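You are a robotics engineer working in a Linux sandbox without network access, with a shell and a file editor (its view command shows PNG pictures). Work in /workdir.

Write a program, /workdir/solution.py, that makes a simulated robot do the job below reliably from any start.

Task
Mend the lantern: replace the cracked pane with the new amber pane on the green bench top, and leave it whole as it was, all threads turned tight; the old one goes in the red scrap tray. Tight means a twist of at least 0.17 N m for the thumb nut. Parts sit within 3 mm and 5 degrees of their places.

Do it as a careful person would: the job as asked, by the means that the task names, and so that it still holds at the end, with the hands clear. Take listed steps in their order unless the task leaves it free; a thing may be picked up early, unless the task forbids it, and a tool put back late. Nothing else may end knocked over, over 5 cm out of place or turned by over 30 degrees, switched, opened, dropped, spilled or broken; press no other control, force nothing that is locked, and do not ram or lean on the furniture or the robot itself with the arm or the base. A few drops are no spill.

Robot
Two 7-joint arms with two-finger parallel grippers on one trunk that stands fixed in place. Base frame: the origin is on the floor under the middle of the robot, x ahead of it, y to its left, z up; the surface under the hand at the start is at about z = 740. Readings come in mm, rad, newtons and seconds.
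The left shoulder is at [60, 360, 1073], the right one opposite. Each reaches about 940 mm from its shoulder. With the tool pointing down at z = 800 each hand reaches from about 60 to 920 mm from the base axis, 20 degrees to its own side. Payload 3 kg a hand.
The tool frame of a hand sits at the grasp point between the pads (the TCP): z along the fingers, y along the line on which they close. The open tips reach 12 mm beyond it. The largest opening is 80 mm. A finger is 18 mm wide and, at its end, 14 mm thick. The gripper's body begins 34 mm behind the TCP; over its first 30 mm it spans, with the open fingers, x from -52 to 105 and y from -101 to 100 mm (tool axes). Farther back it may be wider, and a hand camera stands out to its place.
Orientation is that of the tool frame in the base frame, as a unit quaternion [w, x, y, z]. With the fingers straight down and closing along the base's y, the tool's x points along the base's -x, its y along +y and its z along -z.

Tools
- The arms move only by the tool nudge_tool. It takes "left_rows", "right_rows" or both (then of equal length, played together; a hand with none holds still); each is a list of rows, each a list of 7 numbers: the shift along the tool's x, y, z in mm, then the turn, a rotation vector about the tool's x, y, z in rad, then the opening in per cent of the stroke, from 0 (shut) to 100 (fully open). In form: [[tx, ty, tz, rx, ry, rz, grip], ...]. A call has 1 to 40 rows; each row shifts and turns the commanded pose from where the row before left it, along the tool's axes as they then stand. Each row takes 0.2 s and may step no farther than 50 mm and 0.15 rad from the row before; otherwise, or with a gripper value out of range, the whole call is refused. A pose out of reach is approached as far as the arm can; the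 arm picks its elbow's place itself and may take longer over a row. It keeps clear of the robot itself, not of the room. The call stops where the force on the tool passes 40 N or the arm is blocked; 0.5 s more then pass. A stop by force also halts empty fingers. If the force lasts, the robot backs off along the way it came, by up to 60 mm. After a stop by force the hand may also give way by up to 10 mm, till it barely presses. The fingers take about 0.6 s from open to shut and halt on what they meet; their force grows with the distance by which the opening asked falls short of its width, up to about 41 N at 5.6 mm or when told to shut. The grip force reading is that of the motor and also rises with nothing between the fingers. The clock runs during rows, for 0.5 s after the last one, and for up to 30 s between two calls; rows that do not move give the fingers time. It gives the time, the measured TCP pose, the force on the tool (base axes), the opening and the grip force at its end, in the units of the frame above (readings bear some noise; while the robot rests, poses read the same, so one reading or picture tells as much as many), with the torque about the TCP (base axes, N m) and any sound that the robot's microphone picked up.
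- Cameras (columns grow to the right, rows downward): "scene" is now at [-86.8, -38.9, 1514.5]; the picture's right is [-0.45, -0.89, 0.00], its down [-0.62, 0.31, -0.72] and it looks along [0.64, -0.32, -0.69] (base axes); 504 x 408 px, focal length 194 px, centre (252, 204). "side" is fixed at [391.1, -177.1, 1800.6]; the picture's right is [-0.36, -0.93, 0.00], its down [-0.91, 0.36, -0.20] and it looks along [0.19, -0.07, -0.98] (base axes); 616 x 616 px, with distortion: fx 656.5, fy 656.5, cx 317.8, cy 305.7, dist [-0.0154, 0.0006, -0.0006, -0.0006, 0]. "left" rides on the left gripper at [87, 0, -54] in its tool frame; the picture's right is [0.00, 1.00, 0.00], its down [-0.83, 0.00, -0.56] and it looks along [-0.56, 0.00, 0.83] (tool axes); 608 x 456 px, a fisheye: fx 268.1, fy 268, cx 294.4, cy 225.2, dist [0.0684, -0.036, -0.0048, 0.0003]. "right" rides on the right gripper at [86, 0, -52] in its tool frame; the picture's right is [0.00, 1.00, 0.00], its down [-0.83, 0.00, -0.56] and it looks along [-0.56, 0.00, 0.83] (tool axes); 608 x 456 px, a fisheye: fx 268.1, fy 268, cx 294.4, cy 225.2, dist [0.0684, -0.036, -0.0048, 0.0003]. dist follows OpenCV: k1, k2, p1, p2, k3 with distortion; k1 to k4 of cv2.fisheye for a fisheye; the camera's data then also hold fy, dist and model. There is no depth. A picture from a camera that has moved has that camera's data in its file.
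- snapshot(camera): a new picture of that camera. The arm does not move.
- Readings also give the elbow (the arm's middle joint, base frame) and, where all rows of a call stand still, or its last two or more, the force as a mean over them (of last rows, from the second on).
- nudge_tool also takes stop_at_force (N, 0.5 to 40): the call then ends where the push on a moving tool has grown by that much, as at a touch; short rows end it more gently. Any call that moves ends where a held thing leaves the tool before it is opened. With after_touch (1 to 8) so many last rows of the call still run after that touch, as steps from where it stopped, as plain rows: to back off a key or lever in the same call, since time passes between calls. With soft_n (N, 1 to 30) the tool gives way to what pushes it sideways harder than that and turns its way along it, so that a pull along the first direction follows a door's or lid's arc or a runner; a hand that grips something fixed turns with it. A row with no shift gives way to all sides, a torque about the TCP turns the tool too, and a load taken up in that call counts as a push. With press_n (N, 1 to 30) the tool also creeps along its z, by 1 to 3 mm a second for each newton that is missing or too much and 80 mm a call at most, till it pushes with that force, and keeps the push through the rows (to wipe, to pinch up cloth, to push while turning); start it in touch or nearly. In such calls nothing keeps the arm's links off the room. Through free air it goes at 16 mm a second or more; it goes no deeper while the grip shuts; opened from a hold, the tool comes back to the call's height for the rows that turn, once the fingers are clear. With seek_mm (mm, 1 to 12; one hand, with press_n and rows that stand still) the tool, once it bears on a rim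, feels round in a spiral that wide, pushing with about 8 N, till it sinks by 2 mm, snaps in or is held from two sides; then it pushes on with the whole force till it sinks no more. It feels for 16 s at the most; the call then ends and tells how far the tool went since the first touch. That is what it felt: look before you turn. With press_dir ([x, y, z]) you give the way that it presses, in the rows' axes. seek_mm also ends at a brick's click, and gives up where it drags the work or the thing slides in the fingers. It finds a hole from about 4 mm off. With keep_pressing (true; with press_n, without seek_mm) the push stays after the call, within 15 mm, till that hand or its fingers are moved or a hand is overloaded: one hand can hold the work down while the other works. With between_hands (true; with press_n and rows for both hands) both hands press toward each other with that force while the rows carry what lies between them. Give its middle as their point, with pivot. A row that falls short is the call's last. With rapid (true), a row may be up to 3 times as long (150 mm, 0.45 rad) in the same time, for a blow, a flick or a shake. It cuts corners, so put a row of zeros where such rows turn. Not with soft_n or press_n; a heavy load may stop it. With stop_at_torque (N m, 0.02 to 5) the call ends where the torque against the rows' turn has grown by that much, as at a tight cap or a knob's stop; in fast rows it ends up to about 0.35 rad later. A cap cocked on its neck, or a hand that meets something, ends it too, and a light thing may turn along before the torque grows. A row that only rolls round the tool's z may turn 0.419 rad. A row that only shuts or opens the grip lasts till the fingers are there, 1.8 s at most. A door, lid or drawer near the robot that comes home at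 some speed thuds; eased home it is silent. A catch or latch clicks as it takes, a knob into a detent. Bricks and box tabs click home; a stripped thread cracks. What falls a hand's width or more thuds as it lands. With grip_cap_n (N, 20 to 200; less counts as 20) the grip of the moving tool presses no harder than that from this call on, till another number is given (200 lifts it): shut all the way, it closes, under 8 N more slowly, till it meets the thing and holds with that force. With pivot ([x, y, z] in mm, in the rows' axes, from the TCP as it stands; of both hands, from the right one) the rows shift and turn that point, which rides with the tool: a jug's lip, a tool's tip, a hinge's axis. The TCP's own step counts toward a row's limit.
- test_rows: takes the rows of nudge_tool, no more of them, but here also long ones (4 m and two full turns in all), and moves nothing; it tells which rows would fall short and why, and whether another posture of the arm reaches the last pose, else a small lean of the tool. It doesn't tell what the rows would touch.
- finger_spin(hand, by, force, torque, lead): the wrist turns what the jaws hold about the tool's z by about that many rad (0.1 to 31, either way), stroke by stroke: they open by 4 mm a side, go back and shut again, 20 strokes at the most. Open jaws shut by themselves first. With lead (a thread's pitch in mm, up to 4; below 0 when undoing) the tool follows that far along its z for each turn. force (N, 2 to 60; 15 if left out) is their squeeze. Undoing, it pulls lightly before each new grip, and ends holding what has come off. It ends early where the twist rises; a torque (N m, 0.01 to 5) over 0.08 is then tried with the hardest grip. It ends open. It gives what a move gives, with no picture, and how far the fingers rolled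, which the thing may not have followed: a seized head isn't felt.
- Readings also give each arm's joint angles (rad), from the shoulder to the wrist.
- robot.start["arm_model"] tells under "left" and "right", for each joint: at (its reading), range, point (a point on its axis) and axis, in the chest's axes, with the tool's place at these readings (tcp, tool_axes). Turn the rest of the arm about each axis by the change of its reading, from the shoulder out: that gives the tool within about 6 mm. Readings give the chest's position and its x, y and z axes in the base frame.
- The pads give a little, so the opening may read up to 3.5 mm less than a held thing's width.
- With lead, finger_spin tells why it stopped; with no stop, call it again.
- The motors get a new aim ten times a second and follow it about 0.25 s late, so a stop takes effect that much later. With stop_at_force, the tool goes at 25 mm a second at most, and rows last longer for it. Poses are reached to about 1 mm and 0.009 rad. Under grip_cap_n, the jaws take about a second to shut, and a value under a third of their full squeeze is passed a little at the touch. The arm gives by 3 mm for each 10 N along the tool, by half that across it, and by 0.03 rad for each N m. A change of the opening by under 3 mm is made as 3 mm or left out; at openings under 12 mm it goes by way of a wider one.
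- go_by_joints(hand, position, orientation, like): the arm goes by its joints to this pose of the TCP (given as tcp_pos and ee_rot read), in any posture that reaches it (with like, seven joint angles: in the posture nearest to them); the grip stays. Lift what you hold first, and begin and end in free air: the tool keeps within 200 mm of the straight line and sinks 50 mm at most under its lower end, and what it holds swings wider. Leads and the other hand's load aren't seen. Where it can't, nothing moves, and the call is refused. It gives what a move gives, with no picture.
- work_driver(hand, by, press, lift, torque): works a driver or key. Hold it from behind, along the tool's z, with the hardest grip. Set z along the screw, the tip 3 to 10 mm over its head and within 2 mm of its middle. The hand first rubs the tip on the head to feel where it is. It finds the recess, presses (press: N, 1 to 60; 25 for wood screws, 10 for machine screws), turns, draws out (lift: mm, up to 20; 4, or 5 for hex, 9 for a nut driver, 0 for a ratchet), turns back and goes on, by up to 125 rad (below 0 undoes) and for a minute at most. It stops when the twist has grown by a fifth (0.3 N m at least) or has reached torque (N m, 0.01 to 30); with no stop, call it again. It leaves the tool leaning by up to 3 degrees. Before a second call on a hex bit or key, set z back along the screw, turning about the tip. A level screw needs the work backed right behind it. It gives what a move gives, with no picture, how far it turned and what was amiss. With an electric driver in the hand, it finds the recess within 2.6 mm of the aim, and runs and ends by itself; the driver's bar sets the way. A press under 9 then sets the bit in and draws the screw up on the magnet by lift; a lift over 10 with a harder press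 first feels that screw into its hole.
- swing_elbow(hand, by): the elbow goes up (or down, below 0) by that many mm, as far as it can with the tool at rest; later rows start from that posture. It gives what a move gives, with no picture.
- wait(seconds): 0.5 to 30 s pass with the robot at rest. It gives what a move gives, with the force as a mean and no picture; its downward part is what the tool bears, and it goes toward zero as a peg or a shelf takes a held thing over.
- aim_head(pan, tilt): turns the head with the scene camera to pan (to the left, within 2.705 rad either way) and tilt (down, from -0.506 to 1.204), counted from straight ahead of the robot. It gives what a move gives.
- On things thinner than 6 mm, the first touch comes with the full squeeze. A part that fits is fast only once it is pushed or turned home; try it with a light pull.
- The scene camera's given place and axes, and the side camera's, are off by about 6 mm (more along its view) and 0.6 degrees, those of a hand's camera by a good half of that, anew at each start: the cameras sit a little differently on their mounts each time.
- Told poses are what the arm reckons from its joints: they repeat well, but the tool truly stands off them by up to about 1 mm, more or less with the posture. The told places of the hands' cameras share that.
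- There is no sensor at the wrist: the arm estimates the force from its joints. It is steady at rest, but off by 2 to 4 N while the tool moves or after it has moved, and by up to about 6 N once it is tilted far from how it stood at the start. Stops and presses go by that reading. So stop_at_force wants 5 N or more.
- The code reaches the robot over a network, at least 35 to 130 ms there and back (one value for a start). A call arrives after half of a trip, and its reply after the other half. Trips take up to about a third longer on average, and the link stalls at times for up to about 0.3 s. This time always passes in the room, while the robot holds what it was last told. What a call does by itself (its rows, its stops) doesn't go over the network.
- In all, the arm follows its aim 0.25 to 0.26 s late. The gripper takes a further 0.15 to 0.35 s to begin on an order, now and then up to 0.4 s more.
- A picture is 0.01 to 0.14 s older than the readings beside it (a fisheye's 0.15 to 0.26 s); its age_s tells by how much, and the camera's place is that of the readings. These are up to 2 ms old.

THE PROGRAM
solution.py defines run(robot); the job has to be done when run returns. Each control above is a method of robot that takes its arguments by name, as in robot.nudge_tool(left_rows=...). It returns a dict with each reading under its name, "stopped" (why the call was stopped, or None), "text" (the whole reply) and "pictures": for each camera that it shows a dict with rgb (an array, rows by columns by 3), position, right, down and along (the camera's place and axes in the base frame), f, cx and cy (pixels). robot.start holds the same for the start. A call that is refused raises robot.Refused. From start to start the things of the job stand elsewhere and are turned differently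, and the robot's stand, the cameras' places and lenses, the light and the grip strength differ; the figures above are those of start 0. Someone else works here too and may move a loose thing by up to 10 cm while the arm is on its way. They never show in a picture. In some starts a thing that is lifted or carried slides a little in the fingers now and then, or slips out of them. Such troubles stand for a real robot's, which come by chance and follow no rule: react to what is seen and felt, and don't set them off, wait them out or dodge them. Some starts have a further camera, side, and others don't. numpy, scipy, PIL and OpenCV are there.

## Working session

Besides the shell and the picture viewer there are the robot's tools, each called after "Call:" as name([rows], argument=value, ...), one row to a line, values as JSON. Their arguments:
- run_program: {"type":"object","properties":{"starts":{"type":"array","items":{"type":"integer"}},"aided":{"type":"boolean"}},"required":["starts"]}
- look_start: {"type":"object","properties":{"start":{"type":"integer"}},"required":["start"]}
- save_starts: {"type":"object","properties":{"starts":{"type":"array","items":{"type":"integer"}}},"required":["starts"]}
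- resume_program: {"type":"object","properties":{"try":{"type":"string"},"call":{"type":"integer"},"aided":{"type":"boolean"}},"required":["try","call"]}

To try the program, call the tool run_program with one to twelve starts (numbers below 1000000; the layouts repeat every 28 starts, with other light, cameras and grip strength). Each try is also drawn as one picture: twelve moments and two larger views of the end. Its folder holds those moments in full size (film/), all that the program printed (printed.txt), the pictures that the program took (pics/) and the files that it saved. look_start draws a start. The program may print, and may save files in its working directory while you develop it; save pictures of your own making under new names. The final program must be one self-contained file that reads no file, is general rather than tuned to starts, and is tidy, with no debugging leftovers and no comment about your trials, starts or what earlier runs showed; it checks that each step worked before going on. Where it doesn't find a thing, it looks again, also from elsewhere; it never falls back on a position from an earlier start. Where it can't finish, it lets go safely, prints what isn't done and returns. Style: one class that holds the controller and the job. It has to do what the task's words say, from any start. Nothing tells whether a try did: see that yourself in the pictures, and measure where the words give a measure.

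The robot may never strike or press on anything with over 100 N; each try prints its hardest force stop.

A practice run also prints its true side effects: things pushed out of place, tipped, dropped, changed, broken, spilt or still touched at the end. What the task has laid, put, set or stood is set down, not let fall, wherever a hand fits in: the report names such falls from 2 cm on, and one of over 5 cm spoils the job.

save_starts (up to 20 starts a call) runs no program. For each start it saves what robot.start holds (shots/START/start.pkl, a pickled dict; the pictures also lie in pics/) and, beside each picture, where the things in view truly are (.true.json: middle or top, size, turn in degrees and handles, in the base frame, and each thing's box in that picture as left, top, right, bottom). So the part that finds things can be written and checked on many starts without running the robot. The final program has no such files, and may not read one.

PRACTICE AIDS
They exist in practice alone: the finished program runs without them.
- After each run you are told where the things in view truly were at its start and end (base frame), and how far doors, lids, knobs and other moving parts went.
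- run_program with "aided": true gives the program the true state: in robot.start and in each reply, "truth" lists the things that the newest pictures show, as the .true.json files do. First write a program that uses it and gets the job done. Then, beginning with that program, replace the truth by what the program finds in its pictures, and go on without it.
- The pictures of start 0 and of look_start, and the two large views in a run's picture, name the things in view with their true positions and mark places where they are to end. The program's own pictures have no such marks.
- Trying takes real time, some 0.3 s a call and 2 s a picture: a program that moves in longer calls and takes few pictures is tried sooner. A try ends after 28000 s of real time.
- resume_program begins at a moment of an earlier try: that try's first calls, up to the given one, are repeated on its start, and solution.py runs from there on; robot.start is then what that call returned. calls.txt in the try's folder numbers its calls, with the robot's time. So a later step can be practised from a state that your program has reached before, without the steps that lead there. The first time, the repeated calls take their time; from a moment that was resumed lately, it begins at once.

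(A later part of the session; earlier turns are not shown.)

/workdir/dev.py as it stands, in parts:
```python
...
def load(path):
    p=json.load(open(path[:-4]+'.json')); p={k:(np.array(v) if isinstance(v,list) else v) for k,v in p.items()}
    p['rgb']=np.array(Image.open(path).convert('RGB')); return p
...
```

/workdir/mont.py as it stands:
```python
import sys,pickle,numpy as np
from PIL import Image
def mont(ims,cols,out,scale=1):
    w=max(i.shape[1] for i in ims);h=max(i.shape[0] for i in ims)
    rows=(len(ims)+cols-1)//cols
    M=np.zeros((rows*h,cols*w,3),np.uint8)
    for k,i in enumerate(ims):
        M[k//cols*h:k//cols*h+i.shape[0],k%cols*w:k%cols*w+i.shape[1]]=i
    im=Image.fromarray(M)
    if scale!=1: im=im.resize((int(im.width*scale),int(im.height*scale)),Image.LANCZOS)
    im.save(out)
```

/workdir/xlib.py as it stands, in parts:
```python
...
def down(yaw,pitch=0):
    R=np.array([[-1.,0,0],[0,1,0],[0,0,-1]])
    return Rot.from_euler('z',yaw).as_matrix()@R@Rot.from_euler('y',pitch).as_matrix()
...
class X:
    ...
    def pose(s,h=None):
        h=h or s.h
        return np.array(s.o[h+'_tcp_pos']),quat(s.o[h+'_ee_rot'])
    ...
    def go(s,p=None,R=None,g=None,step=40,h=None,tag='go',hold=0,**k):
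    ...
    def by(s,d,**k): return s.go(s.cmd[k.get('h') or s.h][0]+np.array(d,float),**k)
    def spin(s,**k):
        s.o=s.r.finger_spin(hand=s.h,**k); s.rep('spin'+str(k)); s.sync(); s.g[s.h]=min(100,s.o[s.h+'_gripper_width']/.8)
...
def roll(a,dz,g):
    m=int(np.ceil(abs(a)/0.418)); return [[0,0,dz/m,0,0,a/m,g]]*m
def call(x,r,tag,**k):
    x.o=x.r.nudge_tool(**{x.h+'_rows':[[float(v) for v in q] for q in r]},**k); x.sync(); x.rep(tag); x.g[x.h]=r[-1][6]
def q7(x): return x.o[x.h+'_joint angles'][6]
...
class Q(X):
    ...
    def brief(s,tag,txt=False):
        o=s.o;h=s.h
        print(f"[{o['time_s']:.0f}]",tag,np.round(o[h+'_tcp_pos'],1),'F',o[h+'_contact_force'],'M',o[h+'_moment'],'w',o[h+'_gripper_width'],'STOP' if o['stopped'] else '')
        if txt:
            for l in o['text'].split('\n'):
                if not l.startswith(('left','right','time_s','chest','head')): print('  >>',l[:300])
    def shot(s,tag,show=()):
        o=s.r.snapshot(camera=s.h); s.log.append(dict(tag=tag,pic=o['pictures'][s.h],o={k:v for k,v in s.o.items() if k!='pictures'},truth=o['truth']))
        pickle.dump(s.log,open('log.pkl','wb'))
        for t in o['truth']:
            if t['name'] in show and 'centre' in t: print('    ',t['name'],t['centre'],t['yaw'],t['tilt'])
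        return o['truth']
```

```bash
cd /workdir; cat > solution.py <<'E'
import sys; sys.path.insert(0,'/workdir')
from xlib import *
def nut(x,tag):
    T=[t for t in x.shot('s') if t['name']=='thumb nut' and 'centre' in t and t['centre'][2]>800]
    L=[t for t in x.log[-1]['truth'] if t['name']=='white lantern' and 'centre' in t]
    o=x.o
    print(tag,o['right_moment'][2],o.get('right_mean force',o['right_contact_force'])[2],x.pose()[0][2],T[0]['yaw'],L[0]['centre'][:2],L[0]['yaw'],q7(x),o['right_gripper_width'],[l for l in x.o['text'].split('\n') if not l.startswith(('left','right','time_s','chest','head'))])
def run(robot):
    x=Q(robot,'right'); x.g['right']=0
    x.go(g=42,hold=2);x.by([0,0,4],hold=2);x.go(g=0,hold=2)
    call(x,roll(-0.3,0,0),'');nut(x,'back')
    call(x,[[0]*7]*6,'',press_n=25,keep_pressing=True);nut(x,'press')
    for k in range(24):
        call(x,roll(0.06,0,0)+[[0]*7]*2,'',press_n=25,keep_pressing=True);nut(x,k)
E
```

```text
(no output)
```

Call:
resume_program(try="014_start0", call=304, aided=true)

```text
start 0: the program ran to its end; ended at 483 s after 55 calls; force stops 0; side effects: ln roof is still touched; ln nut2 is still touched; ln cracked was dropped, not set down; picture: runs/016_start0/film.png
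truly, at the start (base frame, mm): white lantern middle [621.0, -303.0, 807.0], turned -50.0 degrees; amber pane middle [588.0, -264.0, 795.0], turned 40.0 degrees; amber pane middle [620.0, -505.0, 791.0], turned -90.0 degrees; lantern frame middle [621.0, -303.0, 847.0], turned -50.0 degrees; lantern roof middle [621.0, -303.0, 878.0], turned -50.0 degrees; thumb nut middle [548.0, -297.0, 871.0], turned -50.0 degrees; thumb nut middle [695.0, -309.0, 871.0], turned -50.0 degrees; cracked pane middle [582.0, -337.0, 795.0], turned -50.0 degrees; red scrap tray top [480.0, -520.0, 744.0], turned -90.0 degrees; red scrap tray middle [480.0, -520.0, 752.0], turned -90.0 degrees
truly, at the end (base frame, mm): white lantern middle [618.0, -309.0, 807.0], turned -50.0 degrees; amber pane middle [584.0, -269.0, 795.0], turned 40.0 degrees; amber pane middle [620.0, -505.0, 791.0], turned -90.0 degrees; lantern frame middle [617.0, -309.0, 847.0], turned -50.0 degrees; lantern roof middle [617.0, -309.0, 878.0], turned -50.0 degrees; thumb nut middle [440.0, -339.0, 751.0], turned 11.0 degrees; thumb nut middle [544.0, -303.0, 871.0], turned 61.0 degrees; cracked pane middle [578.0, -343.0, 795.0], turned -49.0 degrees; red scrap tray top [480.0, -520.0, 744.0], turned -90.0 degrees; red scrap tray middle [480.0, -520.0, 752.0], turned -90.0 degrees; leaflet middle [815.0, -152.0, 885.0], turned -93.0 degrees
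back 0.07 0.0 877.3 115.0 [616.0, -309.0] -49.0 -1.417 23.5 []
press 0.02 21.46 877.2 114.0 [616.0, -309.0] -49.0 -1.412 23.8 []
0 -0.07 24.67 877.2 111.0 [617.0, -309.0] -49.0 -1.358 23.8 []
1 0.08 24.44 876.7 107.0 [617.0, -309.0] -49.0 -1.293 23.5 []
2 0.04 25.09 876.6 104.0 [617.0, -309.0] -49.0 -1.234 23.5 []
3 0.15 24.76 876.5 101.0 [617.0, -309.0] -49.0 -1.18 23.5 []
4 0.06 24.63 876.5 97.0 [617.0, -309.0] -49.0 -1.124 23.5 []
5 0.06 24.51 876.4 94.0 [617.0, -309.0] -49.0 -1.068 23.5 []
6 0.21 25.6 876.4 91.0 [617.0, -309.0] -49.0 -1.016 23.5 []
7 0.15 24.15 876.1 88.0 [617.0, -309.0] -49.0 -0.955 23.5 []
8 0.05 24.5 875.6 86.0 [617.0, -309.0] -49.0 -0.892 23.5 []
9 0.33 23.7 874.7 86.0 [617.0, -309.0] -49.0 -0.833 23.8 []
10 0.4 23.69 873.8 85.0 [617.0, -309.0] -49.0 -0.78 24.1 []
11 0.41 25.65 873.7 82.0 [617.0, -309.0] -49.0 -0.721 24.1 []
12 0.31 25.23 873.7 80.0 [617.0, -309.0] -49.0 -0.668 24.1 []
13 0.38 24.04 873.6 78.0 [617.0, -309.0] -49.0 -0.609 24.1 []
14 0.26 23.32 873.1 78.0 [617.0, -309.0] -49.0 -0.539 24.1 []
15 -0.07 23.92 872.5 77.0 [617.0, -309.0] -49.0 -0.482 24.1 []
16 0.05 26.07 872.5 74.0 [618.0, -309.0] -49.0 -0.422 24.1 []
17 0.13 23.93 872.5 71.0 [618.0, -309.0] -49.0 -0.361 24.1 []
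18 0.07 27.01 872.4 67.0 [618.0, -309.0] -49.0 -0.305 24.1 []
19 0.13 24.36 872.4 64.0 [618.0, -309.0] -49.0 -0.246 24.1 []
20 0.02 25.26 872.6 62.0 [618.0, -309.0] -49.0 -0.192 24.1 []
21 0.55 24.38 872.6 61.0 [618.0, -309.0] -49.0 -0.141 24.1 []
22 0.39 24.82 872.6 61.0 [618.0, -309.0] -50.0 -0.084 24.4 []
23 0.6 25.1 872.5 61.0 [618.0, -309.0] -50.0 -0.028 24.4 []
```

```bash
cd /workdir; cat > solution.py <<'E'
import sys; sys.path.insert(0,'/workdir')
from xlib import *
def run(robot):
    x=Q(robot,'right'); x.g['right']=0
    x.go(g=42,hold=2);x.by([0,0,4],hold=2)
    for rep in range(2):
        call(x,roll(-1.417-q7(x),0,42),'')
        M=[];W=[]
        for k in range(24):
            call(x,roll(0.06,0,42)+[[0]*6+[42]]*2,'');M.append(x.o['right_moment'][2]);W.append(robot.wait(seconds=.5)['right_moment'][2])
        print(M);print(W,np.mean(W),np.std(W))
    for rep in range(1):
        M=[];W=[]
        for k in range(24):
            call(x,roll(-0.06,0,42)+[[0]*6+[42]]*2,'');M.append(x.o['right_moment'][2]);W.append(robot.wait(seconds=.5)['right_moment'][2])
        print(M);print(W,np.mean(W),np.std(W))
    x.spin(by=3.0,force=40,torque=0.3,lead=1); x.brief('spin',True)
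    x.shot('s',('thumb nut','white lantern'))
E
```

```text
(no output)
```

Call:
resume_program(try="014_start0", call=304, aided=true)

```text
start 0: the program ran to its end; ended at 622 s after 150 calls; force stops 0; side effects: ln cracked was dropped, not set down; picture: runs/017_start0/film.png
truly, at the start (base frame, mm): white lantern middle [621.0, -303.0, 807.0], turned -50.0 degrees; amber pane middle [588.0, -264.0, 795.0], turned 40.0 degrees; amber pane middle [620.0, -505.0, 791.0], turned -90.0 degrees; lantern frame middle [621.0, -303.0, 847.0], turned -50.0 degrees; lantern roof middle [621.0, -303.0, 878.0], turned -50.0 degrees; thumb nut middle [548.0, -297.0, 871.0], turned -50.0 degrees; thumb nut middle [695.0, -309.0, 871.0], turned -50.0 degrees; cracked pane middle [582.0, -337.0, 795.0], turned -50.0 degrees; red scrap tray top [480.0, -520.0, 744.0], turned -90.0 degrees; red scrap tray middle [480.0, -520.0, 752.0], turned -90.0 degrees
truly, at the end (base frame, mm): white lantern middle [616.0, -310.0, 807.0], turned -50.0 degrees; amber pane middle [583.0, -270.0, 795.0], turned 40.0 degrees; amber pane middle [620.0, -505.0, 791.0], turned -90.0 degrees; lantern frame middle [616.0, -310.0, 847.0], turned -50.0 degrees; lantern roof middle [616.0, -310.0, 878.0], turned -50.0 degrees; thumb nut middle [440.0, -339.0, 751.0], turned 11.0 degrees; thumb nut middle [543.0, -304.0, 871.0], turned 87.0 degrees; cracked pane middle [576.0, -344.0, 795.0], turned -50.0 degrees; red scrap tray top [480.0, -520.0, 744.0], turned -90.0 degrees; red scrap tray middle [480.0, -520.0, 752.0], turned -90.0 degrees; leaflet middle [815.0, -152.0, 885.0], turned -93.0 degrees
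[-0.08, 0.0, -0.14, 0.06, 0.1, -0.16, -0.08, 0.01, 0.01, -0.03, -0.02, -0.02, -0.04, -0.03, 0.06, -0.07, -0.03, -0.12, -0.14, 0.08, -0.05, 0.02, 0.0, -0.12]
[-0.08, -0.01, -0.15, 0.05, 0.11, -0.16, -0.07, 0.01, 0.01, -0.02, -0.02, -0.01, -0.05, -0.04, 0.05, -0.07, -0.03, -0.12, -0.14, 0.09, -0.05, 0.03, 0.0, -0.12] -0.03291666666666667 0.0711500273287993
[-0.07, -0.01, -0.02, -0.06, -0.1, -0.1, 0.01, 0.01, 0.05, 0.02, -0.05, 0.08, -0.07, -0.06, -0.12, -0.01, -0.05, -0.13, -0.09, -0.02, -0.05, -0.05, -0.18, -0.04]
[-0.07, -0.01, -0.03, -0.06, -0.1, -0.11, 0.01, 0.01, 0.05, 0.02, -0.05, 0.09, -0.06, -0.05, -0.11, 0.0, -0.05, -0.13, -0.09, -0.02, -0.05, -0.06, -0.19, -0.04] -0.04583333333333334 0.05943600667010603
[-0.16, -0.12, -0.11, -0.04, -0.05, -0.04, -0.06, 0.07, -0.06, -0.11, -0.06, -0.04, 0.0, 0.03, -0.11, -0.02, 0.0, -0.15, -0.15, 0.04, -0.01, -0.09, -0.04, -0.03]
[-0.16, -0.11, -0.1, -0.04, -0.05, -0.04, -0.06, 0.08, -0.07, -0.1, -0.07, -0.05, -0.01, 0.04, -0.11, -0.02, 0.01, -0.16, -0.16, 0.03, -0.01, -0.08, -0.05, -0.03] -0.05499999999999999 0.06103277807866852
[622] spin [ 543.4 -302.3  877.2] F [-2.2, 0.0, 0.4] M [0.07, -0.14, -0.08] w 37.5 STOP
  >> fingers rolled: 0.035
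  >> strokes: 2
  >> stopped: the twist at the wrist rose to the torque asked for
     white lantern [616.0, -310.0, 807.0] -50.0 0
     thumb nut [440.0, -339.0, 751.0] 11.0 0
     thumb nut [543.0, -304.0, 871.0] 87.0 0
```

```bash
cd /workdir; cat > solution.py <<'E'
import sys; sys.path.insert(0,'/workdir')
from xlib import *
def nut(x,tag):
    o=x.o
    W=[x.r.wait(seconds=.5)['right_moment'][2] for i in range(3)]
    T=[t for t in x.shot('s') if t['name']=='thumb nut' and 'centre' in t and t['centre'][2]>800]
    L=[t for t in x.log[-1]['truth'] if t['name']=='white lantern' and 'centre' in t]
    print(tag,o['right_moment'][2],W,o['right_contact_force'][2],x.pose()[0][2],T[0]['yaw'],L[0]['yaw'],q7(x),o['right_gripper_width'],[l[:30] for l in x.o['text'].split('\n') if not l.startswith(('left','right','time_s','chest','head'))])
def run(robot):
    x=Q(robot,'right'); x.g['right']=0
    x.go(g=42,hold=2);x.by([0,0,3],hold=2);x.go(g=0,hold=2)
    call(x,roll(-0.3,0,0),'');nut(x,'back')
    call(x,[[0]*7]*4,'',press_n=10,keep_pressing=True);nut(x,'press')
    for k in range(24):
        call(x,roll(0.06,0,0),'',press_n=10,keep_pressing=True);nut(x,k)
E
```

```text
(no output)
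```

Call:
resume_program(try="014_start0", call=304, aided=true)

```text
start 0: the program ran to its end; ended at 555 s after 133 calls; force stops 0; side effects: ln nut2 is still touched; ln cracked was dropped, not set down; picture: runs/018_start0/film.png
truly, at the start (base frame, mm): white lantern middle [621.0, -303.0, 807.0], turned -50.0 degrees; amber pane middle [588.0, -264.0, 795.0], turned 40.0 degrees; amber pane middle [620.0, -505.0, 791.0], turned -90.0 degrees; lantern frame middle [621.0, -303.0, 847.0], turned -50.0 degrees; lantern roof middle [621.0, -303.0, 878.0], turned -50.0 degrees; thumb nut middle [548.0, -297.0, 871.0], turned -50.0 degrees; thumb nut middle [695.0, -309.0, 871.0], turned -50.0 degrees; cracked pane middle [582.0, -337.0, 795.0], turned -50.0 degrees; red scrap tray top [480.0, -520.0, 744.0], turned -90.0 degrees; red scrap tray middle [480.0, -520.0, 752.0], turned -90.0 degrees
truly, at the end (base frame, mm): white lantern middle [617.0, -310.0, 807.0], turned -50.0 degrees; amber pane middle [584.0, -269.0, 795.0], turned 40.0 degrees; amber pane middle [620.0, -505.0, 791.0], turned -90.0 degrees; lantern frame middle [617.0, -310.0, 847.0], turned -50.0 degrees; lantern roof middle [617.0, -309.0, 878.0], turned -51.0 degrees; thumb nut middle [440.0, -339.0, 751.0], turned 11.0 degrees; thumb nut middle [544.0, -303.0, 871.0], turned 76.0 degrees; cracked pane middle [577.0, -343.0, 795.0], turned -50.0 degrees; red scrap tray top [480.0, -520.0, 744.0], turned -90.0 degrees; red scrap tray middle [480.0, -520.0, 752.0], turned -90.0 degrees; leaflet middle [815.0, -152.0, 885.0], turned -93.0 degrees
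back 0.07 [0.05, 0.03, 0.02] 0.0 876.3 114.0 -49.0 -1.415 23.5 []
press 0.03 [0.03, 0.02, 0.02] 9.1 876.3 114.0 -49.0 -1.412 23.5 []
0 0.03 [0.02, 0.02, 0.01] 10.3 876.2 111.0 -49.0 -1.356 23.5 []
1 0.03 [0.01, 0.0, -0.01] 10.5 876.2 108.0 -49.0 -1.297 23.5 []
2 -0.05 [-0.08, -0.1, -0.08] 10.2 876.2 104.0 -49.0 -1.236 23.5 []
3 -0.08 [-0.15, -0.14, -0.16] 11.2 876.2 101.0 -49.0 -1.18 23.5 []
4 0.18 [0.12, 0.12, 0.09] 11.1 876.0 97.0 -49.0 -1.126 23.5 []
5 0.27 [0.17, 0.09, 0.12] 7.1 875.9 94.0 -49.0 -1.063 23.5 []
6 0.13 [-0.01, -0.06, 0.01] 10.7 875.9 91.0 -49.0 -1.005 23.5 []
7 0.12 [-0.01, -0.05, -0.06] 9.1 875.9 87.0 -49.0 -0.951 23.5 []
8 0.15 [0.09, 0.02, 0.04] 10.4 875.9 84.0 -49.0 -0.899 23.5 []
9 0.32 [0.21, 0.16, 0.05] 9.1 875.7 82.0 -49.0 -0.841 23.5 []
10 0.35 [0.27, 0.2, 0.13] 9.3 875.6 81.0 -49.0 -0.787 23.8 []
11 0.22 [0.04, 0.09, 0.03] 7.8 875.7 80.0 -50.0 -0.723 23.8 []
12 0.31 [0.19, 0.12, 0.13] 7.9 875.5 79.0 -50.0 -0.67 24.1 []
13 0.3 [0.17, 0.08, 0.02] 8.9 875.3 78.0 -50.0 -0.6 24.1 []
14 0.2 [0.04, 0.03, 0.1] 9.1 875.0 78.0 -50.0 -0.545 24.4 []
15 0.08 [-0.04, -0.12, -0.02] 11.0 874.7 78.0 -50.0 -0.494 24.4 []
16 0.25 [0.25, 0.22, 0.08] 9.0 874.5 77.0 -50.0 -0.433 24.4 []
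17 0.15 [0.1, 0.07, -0.03] 7.0 874.3 77.0 -50.0 -0.37 24.4 []
18 0.0 [-0.04, 0.0, -0.11] 10.3 874.1 77.0 -50.0 -0.311 24.1 []
19 0.11 [0.15, -0.02, 0.03] 9.6 873.9 77.0 -50.0 -0.251 24.1 []
20 0.08 [-0.02, -0.05, -0.01] 9.2 873.9 77.0 -50.0 -0.194 24.1 []
21 0.37 [0.22, 0.18, 0.17] 13.1 873.9 76.0 -50.0 -0.134 23.8 []
22 0.35 [0.29, 0.15, 0.13] 10.1 874.0 76.0 -50.0 -0.082 23.5 []
23 0.27 [0.13, 0.17, 0.18] 10.6 874.1 76.0 -50.0 -0.014 23.5 []
```

```bash
cd /workdir; cat > solution.py <<'E'
import sys; sys.path.insert(0,'/workdir')
from xlib import *
def run(robot):
    x=Q(robot,'right'); x.g['right']=0
    # tray 480,-520 long axis along y; lean toward +y
    S=('cracked pane','red scrap tray')
    R0=down(0)
    x.go([500,-480,940],R0)
    th=np.radians(38)
    R=Rot.from_euler('x',-th).as_matrix()@R0
    print(R[:,2])
    foot=np.array([480,-520-45,744.])
    p=foot-78*R[:,2]
    x.go(p+[0,0,60],R,hold=4);x.shot('above',S)
    x.go(p+[0,0,-6],R,step=4,stop_at_force=6);x.brief('touch');x.shot('touch',S)
    x.by([0,0,1])
    for g in (15,30,50,75,100):
        x.go(g=g,hold=1);x.shot('open',S)
    x.by([0,5,-4],hold=1);x.brief('low');x.shot('low',S)
    x.by([0,12,0],step=3,hold=1);x.brief('back');x.shot('back',S)
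    x.by([0,0,100],hold=4);x.shot('up',S)
E
```

```text
(no output)
```

Call:
resume_program(try="007_start0", call=125, aided=true)

```text
start 0: the program ran to its end; ended at 235 s after 22 calls; force stops 0; side effects: none; picture: runs/019_start0/film.png
truly, at the start (base frame, mm): white lantern middle [621.0, -303.0, 807.0], turned -50.0 degrees; amber pane middle [588.0, -264.0, 795.0], turned 40.0 degrees; amber pane middle [620.0, -505.0, 791.0], turned -90.0 degrees; lantern frame middle [621.0, -303.0, 847.0], turned -50.0 degrees; lantern roof middle [621.0, -303.0, 878.0], turned -50.0 degrees; thumb nut middle [548.0, -297.0, 871.0], turned -50.0 degrees; thumb nut middle [695.0, -309.0, 871.0], turned -50.0 degrees; cracked pane middle [582.0, -337.0, 795.0], turned -50.0 degrees; red scrap tray top [480.0, -520.0, 744.0], turned -90.0 degrees; red scrap tray middle [480.0, -520.0, 752.0], turned -90.0 degrees
truly, at the end (base frame, mm): white lantern middle [621.0, -304.0, 807.0], turned -49.0 degrees; amber pane middle [660.0, -270.0, 795.0], turned -49.0 degrees; amber pane middle [587.0, -264.0, 795.0], turned 41.0 degrees; amber pane middle [655.0, -344.0, 795.0], turned 41.0 degrees; amber pane middle [620.0, -505.0, 791.0], turned -90.0 degrees; lantern frame middle [650.0, -55.0, 747.0], turned -49.0 degrees; lantern roof middle [481.0, -140.0, 764.0], turned -49.0 degrees; thumb nut middle [440.0, -339.0, 751.0], turned 11.0 degrees; thumb nut middle [440.0, -277.0, 751.0], turned 0.0 degrees; cracked pane middle [480.0, -534.0, 746.0], turned 0.0 degrees; red scrap tray top [480.0, -520.0, 744.0], turned -90.0 degrees; red scrap tray middle [480.0, -520.0, 752.0], turned -90.0 degrees
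[ 0.    -0.616 -0.788]
     cracked pane [480.0, -539.0, 838.0] 0.0 38
     red scrap tray [480.0, -520.0, 752.0] -90.0 0
[223] touch [ 480.  -518.1  806.2] F [0.4, 1.3, 2.9] M [-0.01, -0.06, 0.03] w 4.5 STOP
     cracked pane [480.0, -539.0, 779.0] 0.0 38
     red scrap tray [480.0, -520.0, 752.0] -90.0 0
     cracked pane [480.0, -540.0, 778.0] -1.0 41
     red scrap tray [480.0, -520.0, 752.0] -90.0 0
     cracked pane [480.0, -538.0, 775.0] 0.0 46
     red scrap tray [480.0, -520.0, 752.0] -90.0 0
     cracked pane [480.0, -536.0, 772.0] 0.0 52
     red scrap tray [480.0, -520.0, 752.0] -90.0 0
     cracked pane [480.0, -534.0, 767.0] 0.0 60
     red scrap tray [480.0, -520.0, 752.0] -90.0 0
     cracked pane [480.0, -532.0, 762.0] 0.0 68
     red scrap tray [480.0, -520.0, 752.0] -90.0 0
[232] low [ 480.1 -513.4  803. ] F [-0.2, 1.4, 3.5] M [0.05, 0.05, -0.13] w 79.5 
     cracked pane [480.0, -534.0, 746.0] 0.0 90
     red scrap tray [480.0, -520.0, 752.0] -90.0 0
[233] back [ 480.3 -501.1  803. ] F [-0.5, 1.4, 1.4] M [-0.05, -0.03, -0.05] w 79.5 
     cracked pane [480.0, -534.0, 746.0] 0.0 90
     red scrap tray [480.0, -520.0, 752.0] -90.0 0
     cracked pane [480.0, -534.0, 746.0] 0.0 90
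     red scrap tray [480.0, -520.0, 752.0] -90.0 0
```

```bash
cd /workdir; python3 - <<'E'
import pickle,numpy as np
from mont import mont
L=[]
for r in ('010','011','012'): L+=pickle.load(open(f'runs/{r}_start0/log.pkl','rb'))
print([l['tag'] for l in L])
keep=['pane_above','pane_near','open','frame_pre','frame_above','frame_near','frame_on','roof_pre','roof_near','nut_pre','nut_held','nut_near']
mont([l['pic']['rgb'] for l in L if l['tag'] in keep],3,'my/m.png',1)
E
```

```text
['pane_above', 'pane_near', 'open', 'frame_pre', 'frame_held', 'frame_above', 'frame_near', 'frame_near2', 'frame_in', 'frame_on', 'roof_pre', 'roof_held', 'roof_above', 'roof_near', 'roof_in', 'roof_on', 'nut_pre', 'nut_held', 'nut_above', 'nut_near']
```

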